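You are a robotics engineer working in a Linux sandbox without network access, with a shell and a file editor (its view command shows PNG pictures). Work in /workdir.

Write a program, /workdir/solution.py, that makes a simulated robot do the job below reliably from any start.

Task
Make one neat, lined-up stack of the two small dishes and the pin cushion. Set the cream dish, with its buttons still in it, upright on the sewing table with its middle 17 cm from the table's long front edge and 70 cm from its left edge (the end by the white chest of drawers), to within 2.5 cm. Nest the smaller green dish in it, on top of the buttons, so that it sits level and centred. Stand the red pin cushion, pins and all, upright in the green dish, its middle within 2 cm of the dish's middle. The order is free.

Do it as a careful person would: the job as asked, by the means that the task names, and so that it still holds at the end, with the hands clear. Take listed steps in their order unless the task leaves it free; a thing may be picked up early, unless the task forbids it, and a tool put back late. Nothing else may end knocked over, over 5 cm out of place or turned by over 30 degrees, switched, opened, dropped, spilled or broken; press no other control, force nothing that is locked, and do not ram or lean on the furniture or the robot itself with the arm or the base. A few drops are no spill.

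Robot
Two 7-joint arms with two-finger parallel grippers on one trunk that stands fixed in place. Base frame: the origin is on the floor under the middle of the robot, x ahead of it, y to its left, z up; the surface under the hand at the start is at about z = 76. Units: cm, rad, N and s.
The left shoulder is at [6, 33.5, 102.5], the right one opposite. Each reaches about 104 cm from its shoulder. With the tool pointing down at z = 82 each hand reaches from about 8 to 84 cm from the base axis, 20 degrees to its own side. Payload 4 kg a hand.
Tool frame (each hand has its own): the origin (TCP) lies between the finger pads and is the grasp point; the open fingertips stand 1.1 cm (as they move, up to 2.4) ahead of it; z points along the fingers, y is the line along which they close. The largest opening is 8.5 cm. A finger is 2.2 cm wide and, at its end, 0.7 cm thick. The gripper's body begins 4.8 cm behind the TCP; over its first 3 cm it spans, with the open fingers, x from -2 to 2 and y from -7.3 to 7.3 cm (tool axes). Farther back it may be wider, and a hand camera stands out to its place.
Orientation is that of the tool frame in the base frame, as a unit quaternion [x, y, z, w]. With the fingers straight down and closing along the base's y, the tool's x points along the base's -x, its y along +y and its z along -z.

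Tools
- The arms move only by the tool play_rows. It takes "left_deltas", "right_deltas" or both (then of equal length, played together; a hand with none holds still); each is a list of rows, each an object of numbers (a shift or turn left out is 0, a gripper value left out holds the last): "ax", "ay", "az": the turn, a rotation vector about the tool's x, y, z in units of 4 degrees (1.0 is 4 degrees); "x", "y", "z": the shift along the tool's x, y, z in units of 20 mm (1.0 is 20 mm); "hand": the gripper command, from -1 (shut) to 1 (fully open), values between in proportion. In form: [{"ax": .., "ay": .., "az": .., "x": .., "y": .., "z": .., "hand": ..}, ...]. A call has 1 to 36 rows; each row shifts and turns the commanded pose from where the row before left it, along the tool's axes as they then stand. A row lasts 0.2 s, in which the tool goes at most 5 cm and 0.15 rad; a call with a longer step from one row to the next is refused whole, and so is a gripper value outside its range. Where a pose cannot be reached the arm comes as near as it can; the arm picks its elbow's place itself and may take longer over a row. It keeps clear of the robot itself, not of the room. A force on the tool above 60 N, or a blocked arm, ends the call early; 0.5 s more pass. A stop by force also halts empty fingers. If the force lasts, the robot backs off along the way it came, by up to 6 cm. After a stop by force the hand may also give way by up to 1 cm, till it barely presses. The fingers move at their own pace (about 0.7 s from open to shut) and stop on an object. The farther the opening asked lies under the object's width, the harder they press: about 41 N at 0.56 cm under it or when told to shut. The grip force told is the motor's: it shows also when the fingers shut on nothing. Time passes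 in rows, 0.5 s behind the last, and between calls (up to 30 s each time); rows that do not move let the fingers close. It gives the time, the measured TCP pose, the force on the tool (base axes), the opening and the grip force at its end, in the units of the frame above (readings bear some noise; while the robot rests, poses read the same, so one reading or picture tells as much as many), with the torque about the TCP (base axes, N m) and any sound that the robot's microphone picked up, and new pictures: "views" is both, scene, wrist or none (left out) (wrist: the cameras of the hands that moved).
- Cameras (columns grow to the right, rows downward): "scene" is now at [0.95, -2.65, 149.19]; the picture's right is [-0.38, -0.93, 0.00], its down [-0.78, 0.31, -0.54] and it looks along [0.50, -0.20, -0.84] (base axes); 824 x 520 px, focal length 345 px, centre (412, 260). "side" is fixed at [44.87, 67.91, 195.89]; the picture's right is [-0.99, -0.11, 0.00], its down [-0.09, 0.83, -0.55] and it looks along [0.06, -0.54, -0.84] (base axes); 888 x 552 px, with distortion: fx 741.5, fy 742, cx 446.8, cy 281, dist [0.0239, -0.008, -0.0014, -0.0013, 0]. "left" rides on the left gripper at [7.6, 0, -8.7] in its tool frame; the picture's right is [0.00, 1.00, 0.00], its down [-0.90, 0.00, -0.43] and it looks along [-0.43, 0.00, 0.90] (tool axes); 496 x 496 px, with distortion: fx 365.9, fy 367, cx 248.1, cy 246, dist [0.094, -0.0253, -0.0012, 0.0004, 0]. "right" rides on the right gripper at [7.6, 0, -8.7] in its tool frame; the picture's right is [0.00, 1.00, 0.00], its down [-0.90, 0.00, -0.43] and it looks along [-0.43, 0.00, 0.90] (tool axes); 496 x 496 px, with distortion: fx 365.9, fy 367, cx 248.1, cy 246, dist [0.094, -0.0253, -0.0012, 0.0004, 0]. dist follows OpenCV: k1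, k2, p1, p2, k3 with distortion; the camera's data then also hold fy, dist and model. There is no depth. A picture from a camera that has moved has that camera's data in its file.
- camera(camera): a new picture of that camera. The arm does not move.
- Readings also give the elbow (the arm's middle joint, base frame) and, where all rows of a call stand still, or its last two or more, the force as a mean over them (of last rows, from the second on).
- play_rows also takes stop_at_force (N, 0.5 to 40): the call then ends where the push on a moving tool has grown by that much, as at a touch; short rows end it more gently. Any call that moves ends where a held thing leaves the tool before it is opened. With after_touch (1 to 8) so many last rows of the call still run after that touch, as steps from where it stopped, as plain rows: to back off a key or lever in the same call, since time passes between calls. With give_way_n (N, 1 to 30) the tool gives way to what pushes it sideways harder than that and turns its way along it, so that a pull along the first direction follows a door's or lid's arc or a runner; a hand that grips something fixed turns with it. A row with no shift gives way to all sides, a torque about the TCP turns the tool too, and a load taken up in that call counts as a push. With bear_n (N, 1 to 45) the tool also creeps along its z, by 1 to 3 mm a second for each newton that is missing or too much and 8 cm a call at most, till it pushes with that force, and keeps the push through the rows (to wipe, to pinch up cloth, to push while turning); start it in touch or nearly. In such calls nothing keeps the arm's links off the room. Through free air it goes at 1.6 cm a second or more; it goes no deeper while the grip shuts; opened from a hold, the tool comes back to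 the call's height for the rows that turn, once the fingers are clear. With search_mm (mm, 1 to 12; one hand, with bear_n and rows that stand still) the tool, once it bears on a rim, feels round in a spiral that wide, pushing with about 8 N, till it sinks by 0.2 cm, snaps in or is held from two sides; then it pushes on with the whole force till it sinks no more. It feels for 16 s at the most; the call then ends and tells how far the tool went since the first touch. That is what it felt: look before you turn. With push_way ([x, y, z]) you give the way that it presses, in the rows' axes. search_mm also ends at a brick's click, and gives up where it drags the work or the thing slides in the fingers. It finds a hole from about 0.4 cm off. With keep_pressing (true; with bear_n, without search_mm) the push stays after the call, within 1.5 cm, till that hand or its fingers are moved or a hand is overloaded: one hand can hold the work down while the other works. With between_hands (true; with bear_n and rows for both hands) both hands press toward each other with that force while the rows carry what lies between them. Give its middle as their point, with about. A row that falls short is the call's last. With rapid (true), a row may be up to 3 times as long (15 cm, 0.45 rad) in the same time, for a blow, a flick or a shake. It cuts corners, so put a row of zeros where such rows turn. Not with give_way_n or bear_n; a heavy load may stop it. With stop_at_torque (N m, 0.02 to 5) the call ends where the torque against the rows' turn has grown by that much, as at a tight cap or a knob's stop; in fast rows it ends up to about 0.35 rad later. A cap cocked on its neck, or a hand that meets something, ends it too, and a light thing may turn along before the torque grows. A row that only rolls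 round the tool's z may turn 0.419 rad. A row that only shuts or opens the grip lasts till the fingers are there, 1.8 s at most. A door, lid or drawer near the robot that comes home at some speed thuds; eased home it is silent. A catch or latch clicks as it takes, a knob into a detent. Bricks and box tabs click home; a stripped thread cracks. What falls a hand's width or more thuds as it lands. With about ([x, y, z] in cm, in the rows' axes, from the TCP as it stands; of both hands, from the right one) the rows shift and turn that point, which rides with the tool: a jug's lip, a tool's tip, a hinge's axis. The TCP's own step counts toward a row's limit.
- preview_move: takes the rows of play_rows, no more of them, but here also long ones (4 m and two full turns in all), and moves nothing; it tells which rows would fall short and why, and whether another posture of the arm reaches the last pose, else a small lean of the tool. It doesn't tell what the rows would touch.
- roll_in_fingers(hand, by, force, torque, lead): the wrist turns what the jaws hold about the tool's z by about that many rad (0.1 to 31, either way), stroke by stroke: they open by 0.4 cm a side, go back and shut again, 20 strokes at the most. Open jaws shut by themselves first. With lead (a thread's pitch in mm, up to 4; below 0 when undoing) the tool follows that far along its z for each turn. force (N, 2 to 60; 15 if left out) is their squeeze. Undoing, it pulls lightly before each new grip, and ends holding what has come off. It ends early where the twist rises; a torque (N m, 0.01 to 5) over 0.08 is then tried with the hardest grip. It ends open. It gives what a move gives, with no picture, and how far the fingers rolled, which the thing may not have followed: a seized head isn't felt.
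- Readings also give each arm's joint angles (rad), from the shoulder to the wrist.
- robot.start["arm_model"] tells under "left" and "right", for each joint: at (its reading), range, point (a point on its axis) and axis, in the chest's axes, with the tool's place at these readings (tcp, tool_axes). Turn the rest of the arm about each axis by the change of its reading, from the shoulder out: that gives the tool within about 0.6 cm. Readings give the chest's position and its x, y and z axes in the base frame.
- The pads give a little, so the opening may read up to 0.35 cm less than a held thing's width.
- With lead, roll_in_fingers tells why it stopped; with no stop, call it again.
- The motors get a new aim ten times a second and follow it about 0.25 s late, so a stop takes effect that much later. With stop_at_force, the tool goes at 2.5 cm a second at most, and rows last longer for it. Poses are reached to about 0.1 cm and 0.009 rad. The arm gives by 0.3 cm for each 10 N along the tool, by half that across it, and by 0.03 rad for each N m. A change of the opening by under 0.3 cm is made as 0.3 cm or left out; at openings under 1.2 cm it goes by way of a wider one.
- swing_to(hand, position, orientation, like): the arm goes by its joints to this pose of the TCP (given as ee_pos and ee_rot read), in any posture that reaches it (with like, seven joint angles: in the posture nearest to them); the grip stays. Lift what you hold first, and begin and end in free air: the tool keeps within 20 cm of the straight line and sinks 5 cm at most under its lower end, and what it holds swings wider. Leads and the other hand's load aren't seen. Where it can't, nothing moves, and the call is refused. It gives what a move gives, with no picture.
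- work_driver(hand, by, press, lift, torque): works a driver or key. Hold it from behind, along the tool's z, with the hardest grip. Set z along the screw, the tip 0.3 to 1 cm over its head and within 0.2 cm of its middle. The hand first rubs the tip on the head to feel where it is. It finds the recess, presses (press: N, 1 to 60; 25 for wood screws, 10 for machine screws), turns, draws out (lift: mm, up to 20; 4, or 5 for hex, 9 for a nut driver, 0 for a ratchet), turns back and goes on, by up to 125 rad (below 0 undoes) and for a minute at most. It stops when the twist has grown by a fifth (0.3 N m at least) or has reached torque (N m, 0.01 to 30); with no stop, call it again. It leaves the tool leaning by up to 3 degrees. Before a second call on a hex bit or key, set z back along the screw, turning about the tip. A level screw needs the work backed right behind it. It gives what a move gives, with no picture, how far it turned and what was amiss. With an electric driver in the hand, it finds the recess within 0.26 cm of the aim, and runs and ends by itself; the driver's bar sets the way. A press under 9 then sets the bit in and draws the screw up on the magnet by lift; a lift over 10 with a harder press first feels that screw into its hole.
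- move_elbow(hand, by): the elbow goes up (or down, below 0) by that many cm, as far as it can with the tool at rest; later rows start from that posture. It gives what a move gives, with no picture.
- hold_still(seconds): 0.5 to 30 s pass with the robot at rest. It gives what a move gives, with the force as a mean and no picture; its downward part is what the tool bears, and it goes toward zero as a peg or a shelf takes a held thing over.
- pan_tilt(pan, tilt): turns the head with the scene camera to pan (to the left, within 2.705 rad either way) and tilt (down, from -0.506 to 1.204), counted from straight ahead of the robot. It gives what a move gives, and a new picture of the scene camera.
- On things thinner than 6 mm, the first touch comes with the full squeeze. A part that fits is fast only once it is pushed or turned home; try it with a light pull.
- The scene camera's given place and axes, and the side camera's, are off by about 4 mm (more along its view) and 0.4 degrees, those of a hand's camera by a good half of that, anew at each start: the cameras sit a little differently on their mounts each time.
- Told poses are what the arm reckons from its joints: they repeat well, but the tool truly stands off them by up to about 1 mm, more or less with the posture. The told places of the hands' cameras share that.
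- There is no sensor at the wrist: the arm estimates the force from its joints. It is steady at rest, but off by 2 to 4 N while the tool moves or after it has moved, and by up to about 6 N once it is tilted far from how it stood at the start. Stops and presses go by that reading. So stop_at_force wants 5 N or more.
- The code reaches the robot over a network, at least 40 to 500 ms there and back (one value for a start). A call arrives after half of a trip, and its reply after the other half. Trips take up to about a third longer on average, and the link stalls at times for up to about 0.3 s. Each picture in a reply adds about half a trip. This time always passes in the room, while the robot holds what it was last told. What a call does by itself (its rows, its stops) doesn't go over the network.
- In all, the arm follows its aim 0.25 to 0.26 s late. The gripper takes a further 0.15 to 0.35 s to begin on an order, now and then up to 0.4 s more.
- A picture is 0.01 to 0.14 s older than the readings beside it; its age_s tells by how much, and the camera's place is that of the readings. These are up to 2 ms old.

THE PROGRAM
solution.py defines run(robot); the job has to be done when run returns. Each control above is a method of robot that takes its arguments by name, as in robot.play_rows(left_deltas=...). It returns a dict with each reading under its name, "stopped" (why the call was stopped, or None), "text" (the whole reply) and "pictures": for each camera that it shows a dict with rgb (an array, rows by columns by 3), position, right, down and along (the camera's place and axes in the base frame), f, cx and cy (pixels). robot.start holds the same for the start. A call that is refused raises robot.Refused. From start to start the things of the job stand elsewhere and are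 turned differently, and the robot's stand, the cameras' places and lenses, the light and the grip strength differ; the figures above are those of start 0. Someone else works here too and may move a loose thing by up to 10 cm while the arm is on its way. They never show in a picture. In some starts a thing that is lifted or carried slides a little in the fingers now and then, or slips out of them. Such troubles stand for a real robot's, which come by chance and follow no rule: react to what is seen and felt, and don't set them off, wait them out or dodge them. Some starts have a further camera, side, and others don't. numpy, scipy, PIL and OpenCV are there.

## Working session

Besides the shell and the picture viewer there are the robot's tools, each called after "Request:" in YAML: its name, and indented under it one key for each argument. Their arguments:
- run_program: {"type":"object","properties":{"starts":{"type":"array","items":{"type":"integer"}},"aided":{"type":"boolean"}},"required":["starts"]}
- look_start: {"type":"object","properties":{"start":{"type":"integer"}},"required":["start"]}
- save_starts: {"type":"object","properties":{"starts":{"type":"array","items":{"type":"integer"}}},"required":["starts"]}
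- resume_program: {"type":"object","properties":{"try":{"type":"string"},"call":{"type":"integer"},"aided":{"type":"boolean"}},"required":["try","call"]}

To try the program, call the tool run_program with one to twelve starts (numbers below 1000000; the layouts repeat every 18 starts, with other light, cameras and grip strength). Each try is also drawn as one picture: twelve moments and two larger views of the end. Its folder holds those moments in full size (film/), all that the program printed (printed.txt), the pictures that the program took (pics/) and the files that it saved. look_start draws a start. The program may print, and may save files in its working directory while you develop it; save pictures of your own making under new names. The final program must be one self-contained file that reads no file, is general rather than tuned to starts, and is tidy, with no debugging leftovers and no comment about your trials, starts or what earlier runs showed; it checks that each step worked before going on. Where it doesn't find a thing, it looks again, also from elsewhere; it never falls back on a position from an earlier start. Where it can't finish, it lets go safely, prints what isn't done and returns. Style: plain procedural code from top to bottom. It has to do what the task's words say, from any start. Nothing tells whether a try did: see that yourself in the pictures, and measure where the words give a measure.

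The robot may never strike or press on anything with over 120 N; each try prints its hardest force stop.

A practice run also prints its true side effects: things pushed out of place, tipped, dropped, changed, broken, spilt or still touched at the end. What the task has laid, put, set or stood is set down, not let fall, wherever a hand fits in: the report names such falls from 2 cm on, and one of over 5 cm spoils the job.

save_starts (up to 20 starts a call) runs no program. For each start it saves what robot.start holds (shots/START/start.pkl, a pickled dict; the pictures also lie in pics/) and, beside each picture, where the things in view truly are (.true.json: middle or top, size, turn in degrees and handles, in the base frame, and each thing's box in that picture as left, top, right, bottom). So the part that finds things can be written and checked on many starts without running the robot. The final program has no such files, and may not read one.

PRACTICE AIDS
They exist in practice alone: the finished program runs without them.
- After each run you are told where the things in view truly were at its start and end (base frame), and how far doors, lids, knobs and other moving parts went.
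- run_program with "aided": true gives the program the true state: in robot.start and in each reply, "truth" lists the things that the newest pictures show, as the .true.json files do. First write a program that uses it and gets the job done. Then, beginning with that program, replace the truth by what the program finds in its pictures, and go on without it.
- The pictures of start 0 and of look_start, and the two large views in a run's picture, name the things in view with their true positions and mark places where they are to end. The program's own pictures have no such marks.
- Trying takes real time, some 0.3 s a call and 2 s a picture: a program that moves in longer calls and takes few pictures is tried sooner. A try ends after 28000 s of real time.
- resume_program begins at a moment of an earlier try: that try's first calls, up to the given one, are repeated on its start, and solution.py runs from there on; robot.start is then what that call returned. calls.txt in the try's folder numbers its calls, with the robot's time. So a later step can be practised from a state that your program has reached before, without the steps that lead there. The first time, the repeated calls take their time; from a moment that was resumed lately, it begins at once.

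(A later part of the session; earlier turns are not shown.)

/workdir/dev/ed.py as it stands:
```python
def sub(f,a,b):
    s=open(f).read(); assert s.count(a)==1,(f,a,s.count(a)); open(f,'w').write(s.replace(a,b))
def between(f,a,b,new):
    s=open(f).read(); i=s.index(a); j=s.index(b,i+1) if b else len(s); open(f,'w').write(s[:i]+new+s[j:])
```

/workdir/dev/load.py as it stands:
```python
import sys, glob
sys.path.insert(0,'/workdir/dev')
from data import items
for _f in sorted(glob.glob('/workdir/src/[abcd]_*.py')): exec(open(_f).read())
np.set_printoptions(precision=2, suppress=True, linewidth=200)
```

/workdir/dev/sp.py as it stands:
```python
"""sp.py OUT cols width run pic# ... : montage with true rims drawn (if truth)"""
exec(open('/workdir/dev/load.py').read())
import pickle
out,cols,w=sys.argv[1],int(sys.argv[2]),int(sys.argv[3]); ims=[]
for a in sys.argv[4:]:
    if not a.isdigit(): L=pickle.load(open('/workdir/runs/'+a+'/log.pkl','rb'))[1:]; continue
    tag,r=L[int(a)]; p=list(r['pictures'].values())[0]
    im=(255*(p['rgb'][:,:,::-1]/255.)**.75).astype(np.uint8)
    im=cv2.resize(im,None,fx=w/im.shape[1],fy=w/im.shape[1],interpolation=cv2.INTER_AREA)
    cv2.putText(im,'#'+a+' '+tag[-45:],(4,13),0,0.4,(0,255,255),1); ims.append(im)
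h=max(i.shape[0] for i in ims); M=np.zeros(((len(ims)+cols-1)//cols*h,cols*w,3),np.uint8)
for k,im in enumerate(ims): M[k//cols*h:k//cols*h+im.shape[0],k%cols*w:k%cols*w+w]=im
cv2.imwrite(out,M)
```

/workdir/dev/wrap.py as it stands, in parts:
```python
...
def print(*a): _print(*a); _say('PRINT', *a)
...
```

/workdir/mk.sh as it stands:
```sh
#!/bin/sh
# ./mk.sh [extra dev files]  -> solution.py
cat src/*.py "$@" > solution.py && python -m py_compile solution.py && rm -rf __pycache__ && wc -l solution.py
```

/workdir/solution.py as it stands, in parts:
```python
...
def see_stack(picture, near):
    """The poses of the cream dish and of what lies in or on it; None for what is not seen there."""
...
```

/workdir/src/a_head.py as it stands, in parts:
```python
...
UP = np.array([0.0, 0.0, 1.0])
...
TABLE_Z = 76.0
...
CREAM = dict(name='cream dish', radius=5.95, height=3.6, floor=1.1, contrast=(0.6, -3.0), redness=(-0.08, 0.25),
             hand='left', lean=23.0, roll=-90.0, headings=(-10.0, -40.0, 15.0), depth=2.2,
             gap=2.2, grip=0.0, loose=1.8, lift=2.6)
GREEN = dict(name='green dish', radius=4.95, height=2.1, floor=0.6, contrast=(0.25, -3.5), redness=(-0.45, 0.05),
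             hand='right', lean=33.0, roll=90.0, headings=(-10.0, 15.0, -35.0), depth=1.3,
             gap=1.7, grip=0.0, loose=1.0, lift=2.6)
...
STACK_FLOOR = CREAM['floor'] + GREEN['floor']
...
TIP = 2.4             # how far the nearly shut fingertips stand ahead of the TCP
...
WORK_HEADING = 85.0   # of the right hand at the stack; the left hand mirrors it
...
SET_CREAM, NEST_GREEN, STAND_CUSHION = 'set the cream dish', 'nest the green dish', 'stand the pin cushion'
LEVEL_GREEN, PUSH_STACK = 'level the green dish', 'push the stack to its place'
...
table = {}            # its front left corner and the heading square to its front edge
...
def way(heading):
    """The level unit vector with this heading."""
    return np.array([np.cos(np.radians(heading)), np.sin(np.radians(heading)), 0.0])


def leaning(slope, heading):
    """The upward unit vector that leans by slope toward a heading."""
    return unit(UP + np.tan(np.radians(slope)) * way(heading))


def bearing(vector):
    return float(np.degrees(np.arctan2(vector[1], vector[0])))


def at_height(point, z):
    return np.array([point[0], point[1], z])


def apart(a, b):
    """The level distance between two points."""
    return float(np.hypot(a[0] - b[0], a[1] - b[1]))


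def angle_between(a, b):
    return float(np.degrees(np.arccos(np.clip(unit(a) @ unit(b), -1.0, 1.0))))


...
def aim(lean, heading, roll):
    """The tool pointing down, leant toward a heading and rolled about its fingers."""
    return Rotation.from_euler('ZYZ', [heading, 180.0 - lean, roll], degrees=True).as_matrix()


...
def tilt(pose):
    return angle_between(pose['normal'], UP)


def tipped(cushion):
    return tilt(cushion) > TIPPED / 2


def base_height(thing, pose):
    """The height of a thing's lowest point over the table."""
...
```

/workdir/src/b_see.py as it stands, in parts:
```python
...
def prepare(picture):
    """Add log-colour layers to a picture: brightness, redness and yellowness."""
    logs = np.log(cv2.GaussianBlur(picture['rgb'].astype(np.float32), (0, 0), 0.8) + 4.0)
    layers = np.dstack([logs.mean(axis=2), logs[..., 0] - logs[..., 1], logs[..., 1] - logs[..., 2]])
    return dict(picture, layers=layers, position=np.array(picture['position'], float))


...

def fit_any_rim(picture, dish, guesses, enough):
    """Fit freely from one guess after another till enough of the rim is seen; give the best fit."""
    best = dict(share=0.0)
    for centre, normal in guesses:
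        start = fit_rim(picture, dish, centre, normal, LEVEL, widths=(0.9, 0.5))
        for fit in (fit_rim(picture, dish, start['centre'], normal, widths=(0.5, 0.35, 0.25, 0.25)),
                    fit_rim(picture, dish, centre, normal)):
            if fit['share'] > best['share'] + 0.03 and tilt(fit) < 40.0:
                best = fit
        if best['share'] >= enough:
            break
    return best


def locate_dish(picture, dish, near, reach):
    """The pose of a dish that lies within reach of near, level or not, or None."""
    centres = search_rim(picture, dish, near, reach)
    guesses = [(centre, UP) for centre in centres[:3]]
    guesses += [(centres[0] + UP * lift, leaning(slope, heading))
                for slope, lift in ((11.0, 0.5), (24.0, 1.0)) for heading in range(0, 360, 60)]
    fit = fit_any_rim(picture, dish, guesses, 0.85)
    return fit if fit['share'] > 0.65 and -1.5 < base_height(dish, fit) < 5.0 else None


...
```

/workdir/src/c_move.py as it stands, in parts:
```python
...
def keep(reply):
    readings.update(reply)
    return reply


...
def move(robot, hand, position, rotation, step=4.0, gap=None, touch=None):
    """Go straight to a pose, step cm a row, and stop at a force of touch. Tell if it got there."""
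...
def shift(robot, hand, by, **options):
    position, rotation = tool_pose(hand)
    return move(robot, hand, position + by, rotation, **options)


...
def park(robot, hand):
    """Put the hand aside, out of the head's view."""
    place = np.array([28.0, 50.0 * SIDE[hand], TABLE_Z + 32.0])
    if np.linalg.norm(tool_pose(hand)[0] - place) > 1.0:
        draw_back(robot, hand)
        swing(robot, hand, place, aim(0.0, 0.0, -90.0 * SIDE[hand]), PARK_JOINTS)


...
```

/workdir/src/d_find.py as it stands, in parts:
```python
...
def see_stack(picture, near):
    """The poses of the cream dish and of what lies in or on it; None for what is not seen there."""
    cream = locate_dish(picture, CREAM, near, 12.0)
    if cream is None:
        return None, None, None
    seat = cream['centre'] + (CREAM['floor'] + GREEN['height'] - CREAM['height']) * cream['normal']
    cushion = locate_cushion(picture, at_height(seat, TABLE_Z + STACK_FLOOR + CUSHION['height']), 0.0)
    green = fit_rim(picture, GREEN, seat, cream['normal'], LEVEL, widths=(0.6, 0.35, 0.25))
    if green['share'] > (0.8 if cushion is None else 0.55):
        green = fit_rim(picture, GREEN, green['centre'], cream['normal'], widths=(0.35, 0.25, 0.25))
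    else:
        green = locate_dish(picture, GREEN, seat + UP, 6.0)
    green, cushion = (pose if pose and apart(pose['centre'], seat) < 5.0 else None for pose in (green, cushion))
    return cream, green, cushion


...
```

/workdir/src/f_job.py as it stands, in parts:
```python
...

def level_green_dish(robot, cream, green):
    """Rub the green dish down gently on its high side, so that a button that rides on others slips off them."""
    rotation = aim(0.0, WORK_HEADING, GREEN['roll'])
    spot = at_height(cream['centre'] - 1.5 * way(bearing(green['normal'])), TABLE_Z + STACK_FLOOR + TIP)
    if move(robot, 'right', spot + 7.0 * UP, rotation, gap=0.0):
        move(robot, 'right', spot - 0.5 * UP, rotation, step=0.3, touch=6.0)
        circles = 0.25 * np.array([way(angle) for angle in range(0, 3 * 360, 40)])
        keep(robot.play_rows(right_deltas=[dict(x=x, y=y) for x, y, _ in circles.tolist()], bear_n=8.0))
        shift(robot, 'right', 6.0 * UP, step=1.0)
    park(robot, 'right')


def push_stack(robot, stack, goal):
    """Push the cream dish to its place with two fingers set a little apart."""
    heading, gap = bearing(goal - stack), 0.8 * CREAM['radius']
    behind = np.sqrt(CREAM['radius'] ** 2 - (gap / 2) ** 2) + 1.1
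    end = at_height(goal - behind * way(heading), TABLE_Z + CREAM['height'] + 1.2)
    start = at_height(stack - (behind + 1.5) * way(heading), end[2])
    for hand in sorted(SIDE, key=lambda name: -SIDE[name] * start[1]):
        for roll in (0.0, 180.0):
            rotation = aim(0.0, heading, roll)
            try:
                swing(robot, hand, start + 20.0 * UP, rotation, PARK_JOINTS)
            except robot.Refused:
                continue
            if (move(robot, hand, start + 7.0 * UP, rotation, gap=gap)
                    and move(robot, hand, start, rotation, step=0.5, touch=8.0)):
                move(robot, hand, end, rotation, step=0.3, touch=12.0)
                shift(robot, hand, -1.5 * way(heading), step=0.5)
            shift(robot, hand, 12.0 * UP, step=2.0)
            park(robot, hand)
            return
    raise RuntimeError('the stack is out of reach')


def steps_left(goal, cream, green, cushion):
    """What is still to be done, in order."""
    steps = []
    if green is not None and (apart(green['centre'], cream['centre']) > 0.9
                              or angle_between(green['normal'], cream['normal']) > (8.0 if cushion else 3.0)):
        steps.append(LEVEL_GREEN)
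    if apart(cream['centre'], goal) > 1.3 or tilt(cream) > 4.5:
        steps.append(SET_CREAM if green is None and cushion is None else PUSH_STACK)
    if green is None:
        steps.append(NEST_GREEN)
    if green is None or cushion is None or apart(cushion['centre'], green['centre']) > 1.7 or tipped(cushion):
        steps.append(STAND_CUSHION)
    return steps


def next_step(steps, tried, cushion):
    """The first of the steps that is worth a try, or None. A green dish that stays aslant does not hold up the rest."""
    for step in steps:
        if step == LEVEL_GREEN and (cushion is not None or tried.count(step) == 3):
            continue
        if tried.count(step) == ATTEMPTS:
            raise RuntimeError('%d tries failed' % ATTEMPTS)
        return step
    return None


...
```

View /workdir/v/ends024.png

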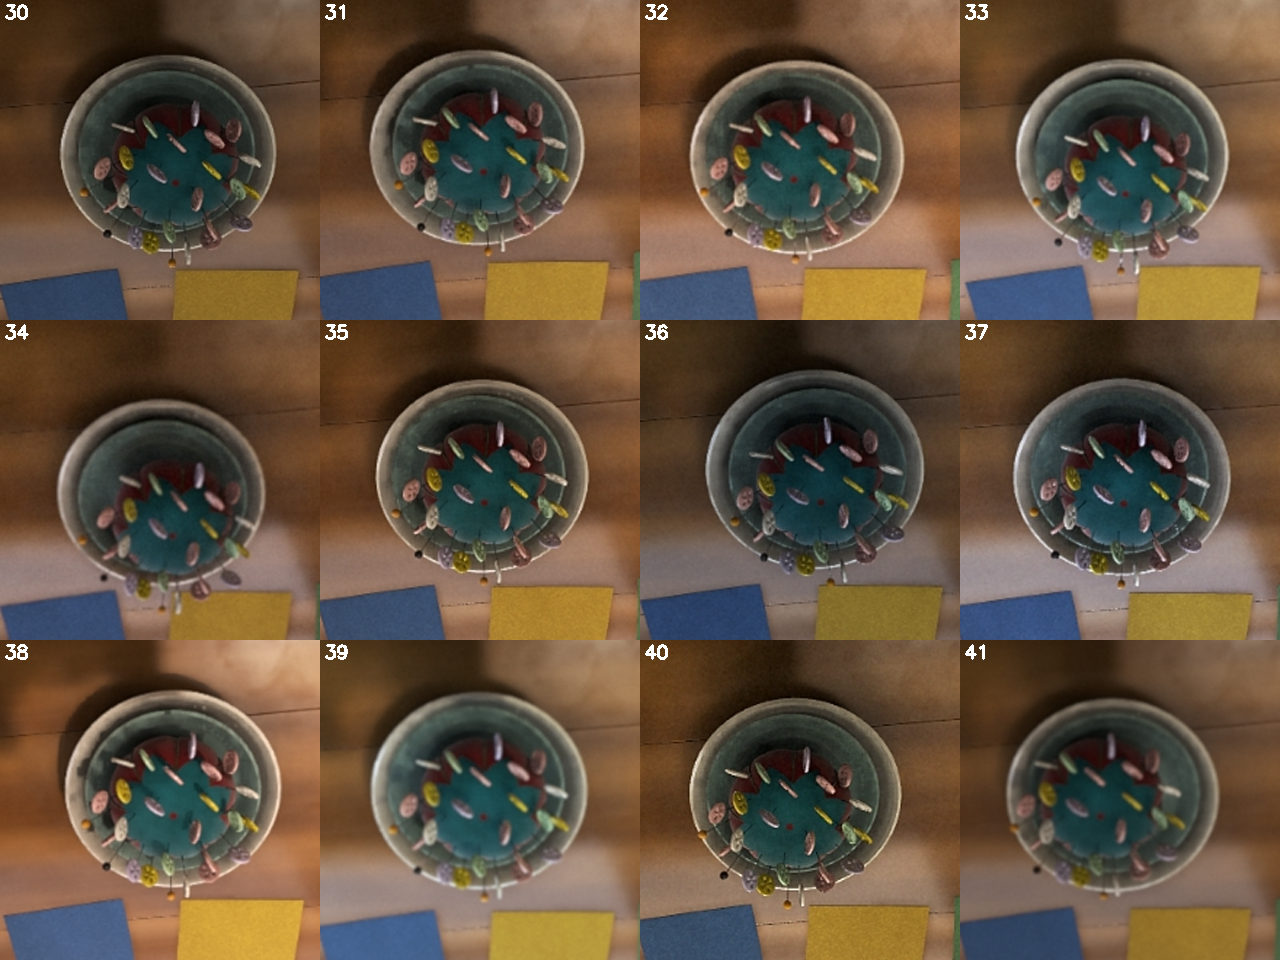

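```bash
cd /workdir; python - <<'E'
exec(open('dev/ed.py').read())
sub('src/b_see.py',"tilt(fit) < 40.0","tilt(fit) < steepest")
sub('src/b_see.py',"def fit_any_rim(picture, dish, guesses, enough):","def fit_any_rim(picture, dish, guesses, steepest):")
sub('src/b_see.py',"till enough of the rim is seen; give the best fit.","till most of the rim is seen; give the best fit.")
sub('src/b_see.py',"if best['share'] >= enough:","if best['share'] >= 0.85:")
sub('src/b_see.py',"""    fit = fit_any_rim(picture, dish, guesses, 0.85)
    return fit if fit['share'] > 0.65 and -1.5 < base_height(dish, fit) < 5.0 else None
""","""    fit = fit_any_rim(picture, dish, guesses, 40.0)
    return fit if fit['share'] > 0.65 and -1.5 < base_height(dish, fit) < 5.0 else None


def locate_leaning(picture, cream):
    \"\"\"The pose of the green dish if it leans on the outside of the cream dish, or None.\"\"\"
    guesses = [(at_height(cream['centre'] + distance * way(heading), TABLE_Z + height), leaning(slope, heading))
               for distance, height, slope in ((8.6, 4.0, 44.0), (9.8, 3.7, 32.0)) for heading in range(0, 360, 12)]
    fit = fit_any_rim(picture, GREEN, guesses, 55.0)
    return fit if fit['share'] > 0.7 and tilt(fit) > 15.0 else None
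""")
sub('src/d_find.py',"    return cream, green, cushion\n","    return cream, green or locate_leaning(picture, cream), cushion\n")
between('src/f_job.py',"def level_green_dish","def push_stack",'''def rub(robot, spot, strokes):
    """Press lightly on a spot with the right hand's shut fingertips and move them by these level strokes."""
    rotation = aim(0.0, WORK_HEADING, GREEN['roll'])
    if move(robot, 'right', spot + (TIP + 9.0) * UP, rotation, gap=0.0):
        move(robot, 'right', spot + (TIP - 0.5) * UP, rotation, step=0.3, touch=6.0)
        rows = [dict(x=x, y=y) for x, y, _ in (strokes @ rotation / 2.0).tolist()]
        keep(robot.play_rows(right_deltas=rows, bear_n=8.0))
        shift(robot, 'right', 8.0 * UP, step=0.5)
    park(robot, 'right')


def level_green_dish(robot, cream, green):
    """Rub the green dish down on its high side, so that a button that rides on others slips off them.

    If it leans on the outside of the cream dish, draw it away by its low side till it lies on the table.
    """
    downhill, offset = way(bearing(green['normal'])), apart(green['centre'], cream['centre'])
    if offset > CREAM['radius']:
        length = CREAM['radius'] + GREEN['radius'] + 2.5 - offset
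        spot = at_height(green['centre'] + 1.5 * downhill, TABLE_Z + GREEN['floor'])
        rub(robot, spot, np.tile(length / 15 * downhill, (15, 1)))
    else:
        spot = at_height(cream['centre'] - 1.5 * downhill, TABLE_Z + STACK_FLOOR)
        rub(robot, spot, 0.5 * np.array([way(angle) for angle in range(0, 3 * 360, 40)]))


''')
between('src/f_job.py',"def steps_left","def next_step",'''def steps_left(goal, cream, green, cushion):
    """What is still to be done, in order."""
    steps = []
    nested = green is not None and apart(green['centre'], cream['centre']) < 1.5 and tilt(green) < 12.0
    if green is not None and (apart(green['centre'], cream['centre']) > 0.9
                              or angle_between(green['normal'], cream['normal']) > (8.0 if cushion else 3.0)):
        steps.append(LEVEL_GREEN)
    if apart(cream['centre'], goal) > 1.3 or tilt(cream) > 4.5:
        steps.append(SET_CREAM if green is None and cushion is None else PUSH_STACK)
    if not nested:
        steps.append(NEST_GREEN)
    if not nested or cushion is None or apart(cushion['centre'], green['centre']) > 1.7 or tipped(cushion):
        steps.append(STAND_CUSHION)
    return steps


''')
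E
grep -n "def next_step" -A12 src/f_job.py; ./mk.sh dev/wrap.py; awk 'length>120' src/*.py; python dev/dig.py '023_*' | head -60; sed -n 86,96p runs/023_start13/calls.txt | cut -c1-150
```

```text
146:def next_step(steps, tried, cushion):
147-    """The first of the steps that is worth a try, or None. A green dish that stays aslant does not hold up the rest."""
148-    for step in steps:
149-        if step == LEVEL_GREEN and (cushion is not None or tried.count(step) == 3):
150-            continue
151-        if tried.count(step) == ATTEMPTS:
152-            raise RuntimeError('%d tries failed' % ATTEMPTS)
153-        return step
154-    return None
155-
156-
157-def try_step(robot, step, failures, goal, cream, green, cushion):
158-    if step == SET_CREAM:
1177 solution.py
023_start0 e0.92 e1.00 goal [37.92 0.00] 18>set the c 54>nest the  68"T ('off', 'green', [2.8, -4.8, 0])" 85 STOP(G) 93>level the 95 STOP(level_green_dish) 103>stand the 151>)
023_start13 e0.99 e1.00 goal [43.18 4.92] 18>set the c 53>nest the  67"T ('off', 'green', [3.6, -6.2, 0])" 84 STOP(G) 92>nest the  100 none 102 none 108 none 108"green dish is not where it was, or the w" 115>nest the  124 none 126 none 132 none 132"green dish is not where it was, or the w" 138>nest the  147 none 149 none 155 none 155"green dish is not where it was, or the w" 162>nest the  171 none 173 none 179 none 179"green dish is not where it was, or the w" 186>nest the  195 none 197 none 203 none 203"green dish is not where it was, or the w" 210>nest the  219 none 221 none 227 none 227"green dish is not where it was, or the w" 233>nest the  242 none 244 none 250 none 250"green dish is not where it was, or the w" 257>nest the  266 none 268 none 274 none 274"green dish is not where it was, or the w" 281>nest the  290 none 292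 none 298 none 298"green dish is not where it was, or the w" 305>nest the  305"ping: 10 tries failed." 305"done: nest the green dish, stand the pin"
023_start4 e0.96 e1.00 goal [38.17 -0.20] 18>set the c 53>nest the  68 STOP(G>bos>bos>carry slip) 68"green dish has slipped out of the finger" 77>nest the  116>stand the 136"T ('off', 'cushion', [3.5, -6, 0])" 158 STOP(P>put_down) 160 STOP(P>put_down) 167>stand the 172"ping: the pin cushion is out of reach." 174"done: stand the pin cushion."
023_start5 e0.97 e1.00 goal [48.46 -0.06] 18>set the c 54>nest the  68"T ('off', 'green', [4.4, -7.6, 0])" 85 STOP(G) 94>nest the  109 none 109"green dish is not where it was, or the w" 117>nest the  133 none 133"green dish is not where it was, or the w" 141>nest the  157 none 157"green dish is not where it was, or the w" 164>nest the  199>stand the 220"T ('off', 'cushion', [1.5, -2.6, 0])" 242 STOP(P>put_down) 251>level the 251"done: level the green dish."
023_start6 e0.97 e1.00 goal [48.01 -5.14] 19>set the c 55>nest the  95>stand the 115"T ('off', 'cushion', [2.5, -4.3, 0])" 135 STOP(P>put_down) 144>stand the 148"pin cushion is not where it was, or the " 156>stand the 160"pin cushion is not where it was, or the " 167>stand the 171"pin cushion is not where it was, or the " 178>stand the 182"pin cushion is not where it was, or the " 189>stand the 193"pin cushion is not where it was, or the " 200>stand the 204"pin cushion is not where it was, or the " 211>stand the 215"pin cushion is not where it was, or the " 223>stand the 227"pin cushion is not where it was, or the " 234>stand the 238"pin cushion is not where it was, or the " 246>stand the 246"ping: 10 tries failed." 246"done: stand the pin cushion."
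86 131.1 s play_rows
87 132.4 s play_rows
88 134.3 s play_rows
89 142.4 s swing_to
90 146.9 s play_rows
91 147.1 s camera
92 152.3 s swing_to
93 152.6 s camera
94 153.1 s camera
95 154.9 s pan_tilt
96 155.2 s camera
```

Request:
resume_program:
  try: "023_start13"
  call: 92
  aided: true

```text
start 13: the program ran to its end; ended at 348 s after 103 calls; force stops 0; side effects: none; picture: runs/025_start13/film.png
truly, at the start (base frame, cm): button dish middle [81.0, 24.0, 77.8], turned -90.0 degrees; sewing table top [38.5, -35.0, 76.0], turned -90.0 degrees; pin dish middle [72.6, -11.3, 77.1], turned 1.0 degrees; pin cushion middle [86.4, -18.5, 78.3], turned -90.0 degrees; needle air button middle [74.6, -29.0, 98.3], slid to -0.0 (shut 0.0, open 0.3); jersey swatch middle [59.0, 19.4, 76.0], its own corners [[52.5, 23.5, 76.0], [52.9, 15.0, 76.0], [65.4, 15.3, 76.0], [65.0, 23.8, 76.0]], 100% lying open; fabric offcut middle [59.5, 27.2, 76.1], its own corners [[54.7, 28.2, 76.1], [55.1, 25.8, 76.1], [64.3, 26.3, 76.1], [63.8, 28.8, 76.1]], 100% lying open; fabric offcut middle [59.4, 31.1, 76.1], its own corners [[55.0, 33.3, 76.1], [54.8, 30.8, 76.1], [63.8, 29.0, 76.1], [64.0, 31.5, 76.1]], 100% lying open; red tension dial middle [74.0, -42.2, 102.6], turned to -0.0 degrees (shut -60.0, open 60.0); woven swatch middle [59.5, 8.4, 76.1], its own corners [[53.6, 13.3, 76.1], [52.9, 4.9, 76.1], [65.3, 3.5, 76.1], [66.0, 11.9, 76.1]], 100% lying open; foot pressure dial middle [80.8, -24.3, 101.8], turned to -0.0 degrees (shut -60.0, open 60.0); green tension dial middle [74.0, -44.9, 102.6], turned to -0.0 degrees (shut -60.0, open 60.0); tailors chalk middle [70.3, 24.6, 76.3], turned -60.0 degrees; tailors chalk middle [70.3, 18.5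, 76.3], turned -90.0 degrees; feed dog middle [77.0, -33.5, 86.9], slid to 0.0 (shut -0.3, open 0.3); presser foot middle [78.8, -33.6, 88.7], slid to -0.0 (shut -0.1, open 0.5)
truly, at the end (base frame, cm): button dish middle [42.8, 5.0, 77.8], turned -168.0 degrees; sewing table top [38.5, -35.0, 76.0], turned -90.0 degrees; pin dish middle [42.5, 4.8, 78.2], turned 141.0 degrees; pin cushion middle [42.4, 4.7, 80.0], turned 40.0 degrees; pedal middle [59.2, -65.0, 79.7], turned to -0.0 degrees (shut 0.0, open 12.0)
truly, parts that move: needle air button slides from 0 (shut) to 3 (open) mm: -0 at the start, -0 to -0 on the way, -0 at the end; red tension dial turns from -60 (shut) to 60 (open) degrees: -0 at the start, -0 to -0 on the way, -0 at the end; foot pressure dial turns from -60 (shut) to 60 (open) degrees: -0 at the start, -0 to -0 on the way, -0 at the end; green tension dial turns from -60 (shut) to 60 (open) degrees: -0 at the start, -0 to -0 on the way, -0 at the end; feed dog slides from -3 (shut) to 3 (open) mm: 0 at the start, 0 to 0 on the way, 0 at the end; presser foot slides from -1 (shut) to 5 (open) mm: -0 at the start, -0 to -0 on the way, -0 at the end; yellow tension dial turns from -60 (shut) to 60 (open) degrees: -0 at the start, -0 to -0 on the way, -0 at the end; blue tension dial turns from -60 (shut) to 60 (open) degrees: -0 at the start, -0 to -0 on the way, -0 at the end
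Done. Off their places: the cream dish 0.7 cm, the green dish 0.2 cm, the pin cushion 0.3 cm.
```

Request:
resume_program:
  try: "023_start5"
  call: 94
  aided: true

```text
start 5: the program ran to its end; ended at 362 s after 106 calls; force stops 0; side effects: none; picture: runs/026_start5/film.png
truly, at the start (base frame, cm): button dish middle [86.0, 19.0, 77.8], turned -90.0 degrees; sewing table top [43.5, -40.0, 76.0], turned -90.0 degrees; pin dish middle [77.6, -17.0, 77.1], turned 57.0 degrees; pin cushion middle [91.4, -23.5, 78.3], turned -90.0 degrees; woven swatch middle [64.0, -8.1, 76.1], its own corners [[57.4, -4.1, 76.1], [58.0, -12.6, 76.1], [70.5, -12.0, 76.1], [69.9, -3.6, 76.1]], 100% lying open; woven swatch middle [64.5, 3.4, 76.1], its own corners [[58.6, 8.3, 76.1], [57.9, -0.1, 76.1], [70.3, -1.5, 76.1], [71.0, 6.9, 76.1]], 100% lying open
truly, at the end (base frame, cm): button dish middle [48.4, 0.7, 77.8], turned -166.0 degrees; sewing table top [43.5, -40.0, 76.0], turned -90.0 degrees; pin dish middle [48.3, 0.6, 78.2], turned -157.0 degrees; pin cushion middle [48.1, 1.1, 80.0], turned 38.0 degrees
truly, parts that move: tweezer leg turns from 0 (shut) to 5 (open) degrees: -0 at the start, -0 to -0 on the way, -0 at the end; foot pressure dial turns from -60 (shut) to 60 (open) degrees: -0 at the start, -0 to -0 on the way, -0 at the end; feed dog slides from -3 (shut) to 3 (open) mm: 0 at the start, 0 to 0 on the way, 0 at the end; presser foot slides from -1 (shut) to 5 (open) mm: -0 at the start, -0 to -0 on the way, -0 at the end; needle air button slides from 0 (shut) to 3 (open) mm: -0 at the start, -0 to -0 on the way, -0 at the end
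Done. Off their places: the cream dish 1.2 cm, the green dish 0.1 cm, the pin cushion 0.6 cm.
```

```bash
cd /workdir; python dev/dig.py '025_*'; python dev/dig.py '026_*'; grep -n "rub\|see_stack" runs/025_start13/trace.txt runs/026_start5/trace.txt | cut -c1-260; python dev/sp.py v/lean.png 4 320 025_start13 6 7 2>&1 | tail -1; grep -n "pic#[5-8] " runs/025_start13/trace.txt | cut -c1-200
```

```text
025_start13 e0.99 e1.00 goal [43.20 4.92] 14>level the 16 STOP(level_green_dish>rub) 24>nest the  55>stand the 103>)
026_start5 e0.97 e1.00 goal [48.49 -0.06] 15>level the 17 STOP(level_green_dish>rub) 19 NA(level_green_dish>rub) 26>nest the  58>stand the 106>)
runs/025_start13/trace.txt:22:      see_stack -> ({centre=[42.79 5.13 80.13] normal=[-0.00 -0.02 1.00] share=0.92}, {centre=[47.33 -1.89 80.44] normal=[0.40 -0.55 0.74] share=0.90}, None)
runs/025_start13/trace.txt:25:15 188.2 level_green_dish>rub r [48.39, -3.22, 87.67] F [0.1, -2.0, -0.5] gap 0.0 17.6 q [0.3, 0.7, -0.5, 1.5, 0.4, 1.1, 2.1] 
runs/025_start13/trace.txt:26:16 194.5 level_green_dish>rub r [48.15, -3.32, 80.03] F [0.1, -0.6, 1.3] gap 0.0 18.1 q [0.3, 0.8, -0.5, 1.6, 0.5, 0.9, 2.1] stopped in row 28 (right hand): the force on the tool changed by as much as was asked; the
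runs/025_start13/trace.txt:28:17 198.2 level_green_dish>rub r [51.05, -7.07, 79.04] F [-2.1, 2.6, 7.7] gap 0.0 14.9 q [0.2, 0.9, -0.5, 1.6, 0.5, 0.9, 2.2] 
runs/025_start13/trace.txt:29:18 202.9 level_green_dish>rub r [51.0, -7.21, 86.63] F [0.0, 0.0, -0.5] gap 0.0 17.5 q [0.2, 0.7, -0.6, 1.5, 0.4, 1.0, 2.2] 
runs/025_start13/trace.txt:30:19 205.2 level_green_dish>rub>park>draw_back r [51.11, -7.12, 99.9] F [0.5, -0.9, -0.1] gap 8.51 0.0 q [0.2, 0.6, -0.6, 1.3, 0.3, 1.4, 2.3] 
runs/025_start13/trace.txt:31:20 208.1 level_green_dish>rub>park>swing r [28.0, -49.98, 107.95] F [-0.5, -0.4, -0.4] gap 8.51 0.1 q [-0.6, -0.1, 0.0, 1.8, 0.0, 1.4, 2.2] 
runs/025_start13/trace.txt:37:      see_stack -> ({centre=[42.83 5.17 80.08] normal=[-0.01 -0.01 1.00] share=1.00}, None, None)
runs/025_start13/trace.txt:85:      see_stack -> ({centre=[42.80 5.22 80.12] normal=[-0.00 -0.00 1.00] share=1.00}, {centre=[42.68 5.23 79.50] normal=[0.02 0.00 1.00] share=1.00}, None)
runs/025_start13/trace.txt:160:      see_stack -> ({centre=[42.52 5.02 80.12] normal=[-0.01 -0.01 1.00] share=0.97}, {centre=[42.36 4.84 79.53] normal=[-0.00 0.02 1.00] share=0.85}, {centre=[42.62 4.77 79.95] normal=[0.00 0.00 1.00] score=0.41})
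runs/026_start5/trace.txt:22:      see_stack -> ({centre=[48.54 0.57 79.70] normal=[-0.00 -0.01 1.00] share=0.88}, {centre=[54.10 -6.25 79.71] normal=[0.37 -0.49 0.79] share=0.88}, None)
runs/026_start5/trace.txt:26:16 190.6 level_green_dish>rub r [55.09, -7.61, 87.9] F [-0.5, 0.0, -0.5] gap 0.0 32.0 q [0.2, 0.8, -0.4, 1.3, 0.3, 1.1, 2.3] 
runs/026_start5/trace.txt:27:17 197.0 level_green_dish>rub r [55.15, -7.5, 80.33] F [0.7, 0.4, 0.9] gap 0.0 32.9 q [0.3, 0.9, -0.4, 1.4, 0.4, 0.9, 2.3] stopped in row 28 (right hand): the force on the tool changed by as much as was asked; the
runs/026_start5/trace.txt:29:18 200.7 level_green_dish>rub r [57.8, -11.01, 78.87] F [-1.9, 4.2, 7.2] gap 0.0 30.3 q [0.2, 0.9, -0.4, 1.4, 0.4, 0.9, 2.4] 
runs/026_start5/trace.txt:30:19 205.3 level_green_dish>rub r [57.74, -11.03, 86.36] F [-0.6, -0.8, -1.1] gap 0.0 31.9 q [0.2, 0.8, -0.4, 1.3, 0.4, 1.1, 2.4] 
runs/026_start5/trace.txt:32:20 206.8 level_green_dish>rub>park>draw_back r [57.7, -11.05, 100.09] F [0.5, 0.8, -0.8] gap 8.51 0.1 q [0.2, 0.7, -0.5, 1.1, 0.3, 1.4, 2.5] 
runs/026_start5/trace.txt:33:21 208.1 level_green_dish>rub>park>draw_back r [47.95, -11.18, 99.98] F [0.6, 1.8, -1.1] gap 8.51 0.0 q [0.1, 0.5, -0.5, 1.4, 0.3, 1.3, 2.4] 
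runs/026_start5/trace.txt:34:22 210.9 level_green_dish>rub>park>swing r [27.99, -49.98, 108.03] F [0.6, 1.5, -1.5] gap 8.51 0.0 q [-0.6, -0.1, 0.1, 1.8, 0.0, 1.4, 2.2] 
runs/026_start5/trace.txt:40:      see_stack -> ({centre=[48.55 0.67 79.61] normal=[-0.01 -0.01 1.00] share=0.97}, None, None)
runs/026_start5/trace.txt:88:      see_stack -> ({centre=[48.21 1.06 79.64] normal=[-0.00 -0.01 1.00] share=1.00}, {centre=[48.42 1.01 78.91] normal=[-0.01 -0.01 1.00] share=1.00}, None)
runs/026_start5/trace.txt:164:      see_stack -> ({centre=[48.18 1.08 79.66] normal=[-0.01 -0.01 1.00] share=0.94}, {centre=[48.19 1.00 79.03] normal=[-0.01 0.01 1.00] share=0.82}, {centre=[48.03 1.58 79.95] normal=[0.00 0.00 1.00] score=0.45})
18:13 pic#5 right T:button dish [43.1, 5.2, 77.8] t0 T:pin dish [47.2, -1.4, 79.2] t44 T:pin cushion [86.4, -18.5, 78.3] t0
33:22 pic#6 right T:button dish [43.1, 5.2, 77.8] t0 T:pin dish [48.9, -4.0, 77.1] t0 T:pin cushion [86.4, -18.5, 78.3] t0
41:26 pic#7 scene T:button dish [43.1, 5.2, 77.8] t0 T:pin dish [48.9, -4.0, 77.1] t0 T:pin cushion [86.4, -18.5, 78.3] t0
42:27 pic#8 scene T:button dish [43.1, 5.2, 77.8] t0 T:pin dish [48.9, -4.0, 77.1] t0 T:pin cushion [86.4, -18.5, 78.3] t0
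```

```bash
cd /workdir; cat > dev/t_lean2.py <<'E'
import glob,pickle,time
for _f in sorted(glob.glob('/workdir/src/*.py')): exec(open(_f).read())
np.set_printoptions(precision=2,suppress=True)
_fa=fit_any_rim; last={}
def fit_any_rim(*a):
    last['f']=_fa(*a); return last['f']
out=[]
for f in sorted(glob.glob('runs/01[0-9]_*/log.pkl')+glob.glob('runs/02[0-9]_*/log.pkl')):
    L=pickle.load(open(f,'rb'))[1:]; k=0
    for tag,r in L:
        if 'survey' not in tag or 'right' not in r['pictures'] or 'truth' not in r: continue
        T={t['name']:t for t in r['truth']}
        if 'button dish' not in T or T['button dish']['centre'][0]>55: continue
        g=T.get('pin dish')
        if g and (apart(g['centre'],T['button dish']['centre'])<5 or g['tilt']>15): continue
        k+=1
        if k>2: break
        p=prepare(r['pictures']['right'])
        cream=locate_dish(p,CREAM,at_height(T['button dish']['centre'],79.6),12.)
        if cream is None: print('no cream',f,tag); continue
        t=time.time(); res=locate_leaning(p,cream); t=time.time()-t
        out.append((last['f']['share'],t))
        if res or last['f']['share']>.5: print(f,tag[:3],res is not None,last['f']['share'],tilt(last['f']),g and apart(g['centre'],cream['centre']))
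print(len(out),np.max(out,axis=0),np.mean(out,axis=0))
E
timeout 560 python dev/t_lean2.py
```

```text
runs/011_start2/log.pkl 89  False 0.9444444444444444 0.6286404274790578 12.085271410172036
runs/021_start24/log.pkl 53  False 0.5138888888888888 36.41677801228339 37.02310626460573
runs/025_start13/log.pkl 22  False 0.7916666666666666 2.107085234436278 11.003252269623182
runs/026_start5/log.pkl 24  False 0.5277777777777778 8.183333209805564 10.707538736745898
56 [0.94 3.97] [0.35 1.76]
```

```bash
cd /workdir; python - <<'E'
exec(open('dev/ed.py').read())
sub('src/b_see.py',"    return fit if fit['share'] > 0.7 and tilt(fit) > 15.0 else None\n",
"    return fit if fit['share'] > 0.7 and tilt(fit) > 15.0 and fit['centre'][2] > cream['centre'][2] - 0.8 else None\n")
E
cat > dev/t_lean3.py <<'E'
import glob,pickle
for _f in sorted(glob.glob('/workdir/src/*.py')): exec(open(_f).read())
for d,i in (('025_start13',5),('026_start5',5),('025_start13',6),('026_start5',6)):
    tag,r=pickle.load(open('runs/'+d+'/log.pkl','rb'))[1:][i]
    T={t['name']:t for t in r['truth']}
    c,g,k=see_stack(prepare(r['pictures']['right']),at_height(T['button dish']['centre'],79.6))
    print(d,tag,T['pin dish']['tilt'],g and (round(tilt(g)),round(g['centre'][2]-c['centre'][2],2)),steps_left(c['centre'],c,g,k))
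E
python dev/t_lean3.py; ./mk.sh; awk 'length>120' solution.py; grep -c "truth\|open(\|pickle" solution.py; python -m pyflakes solution.py 2>&1 | head
```

```text
025_start13 13 survey>look_down_at 44 (42, np.float64(0.33)) ['level the green dish', 'nest the green dish', 'stand the pin cushion']
026_start5 13 survey>look_down_at 38 (38, np.float64(0.01)) ['level the green dish', 'nest the green dish', 'stand the pin cushion']
025_start13 22 survey>look_down_at 0 None ['nest the green dish', 'stand the pin cushion']
026_start5 24 survey>look_down_at 1 None ['nest the green dish', 'stand the pin cushion']
1131 solution.py
0
python3.13: No module named pyflakes
```

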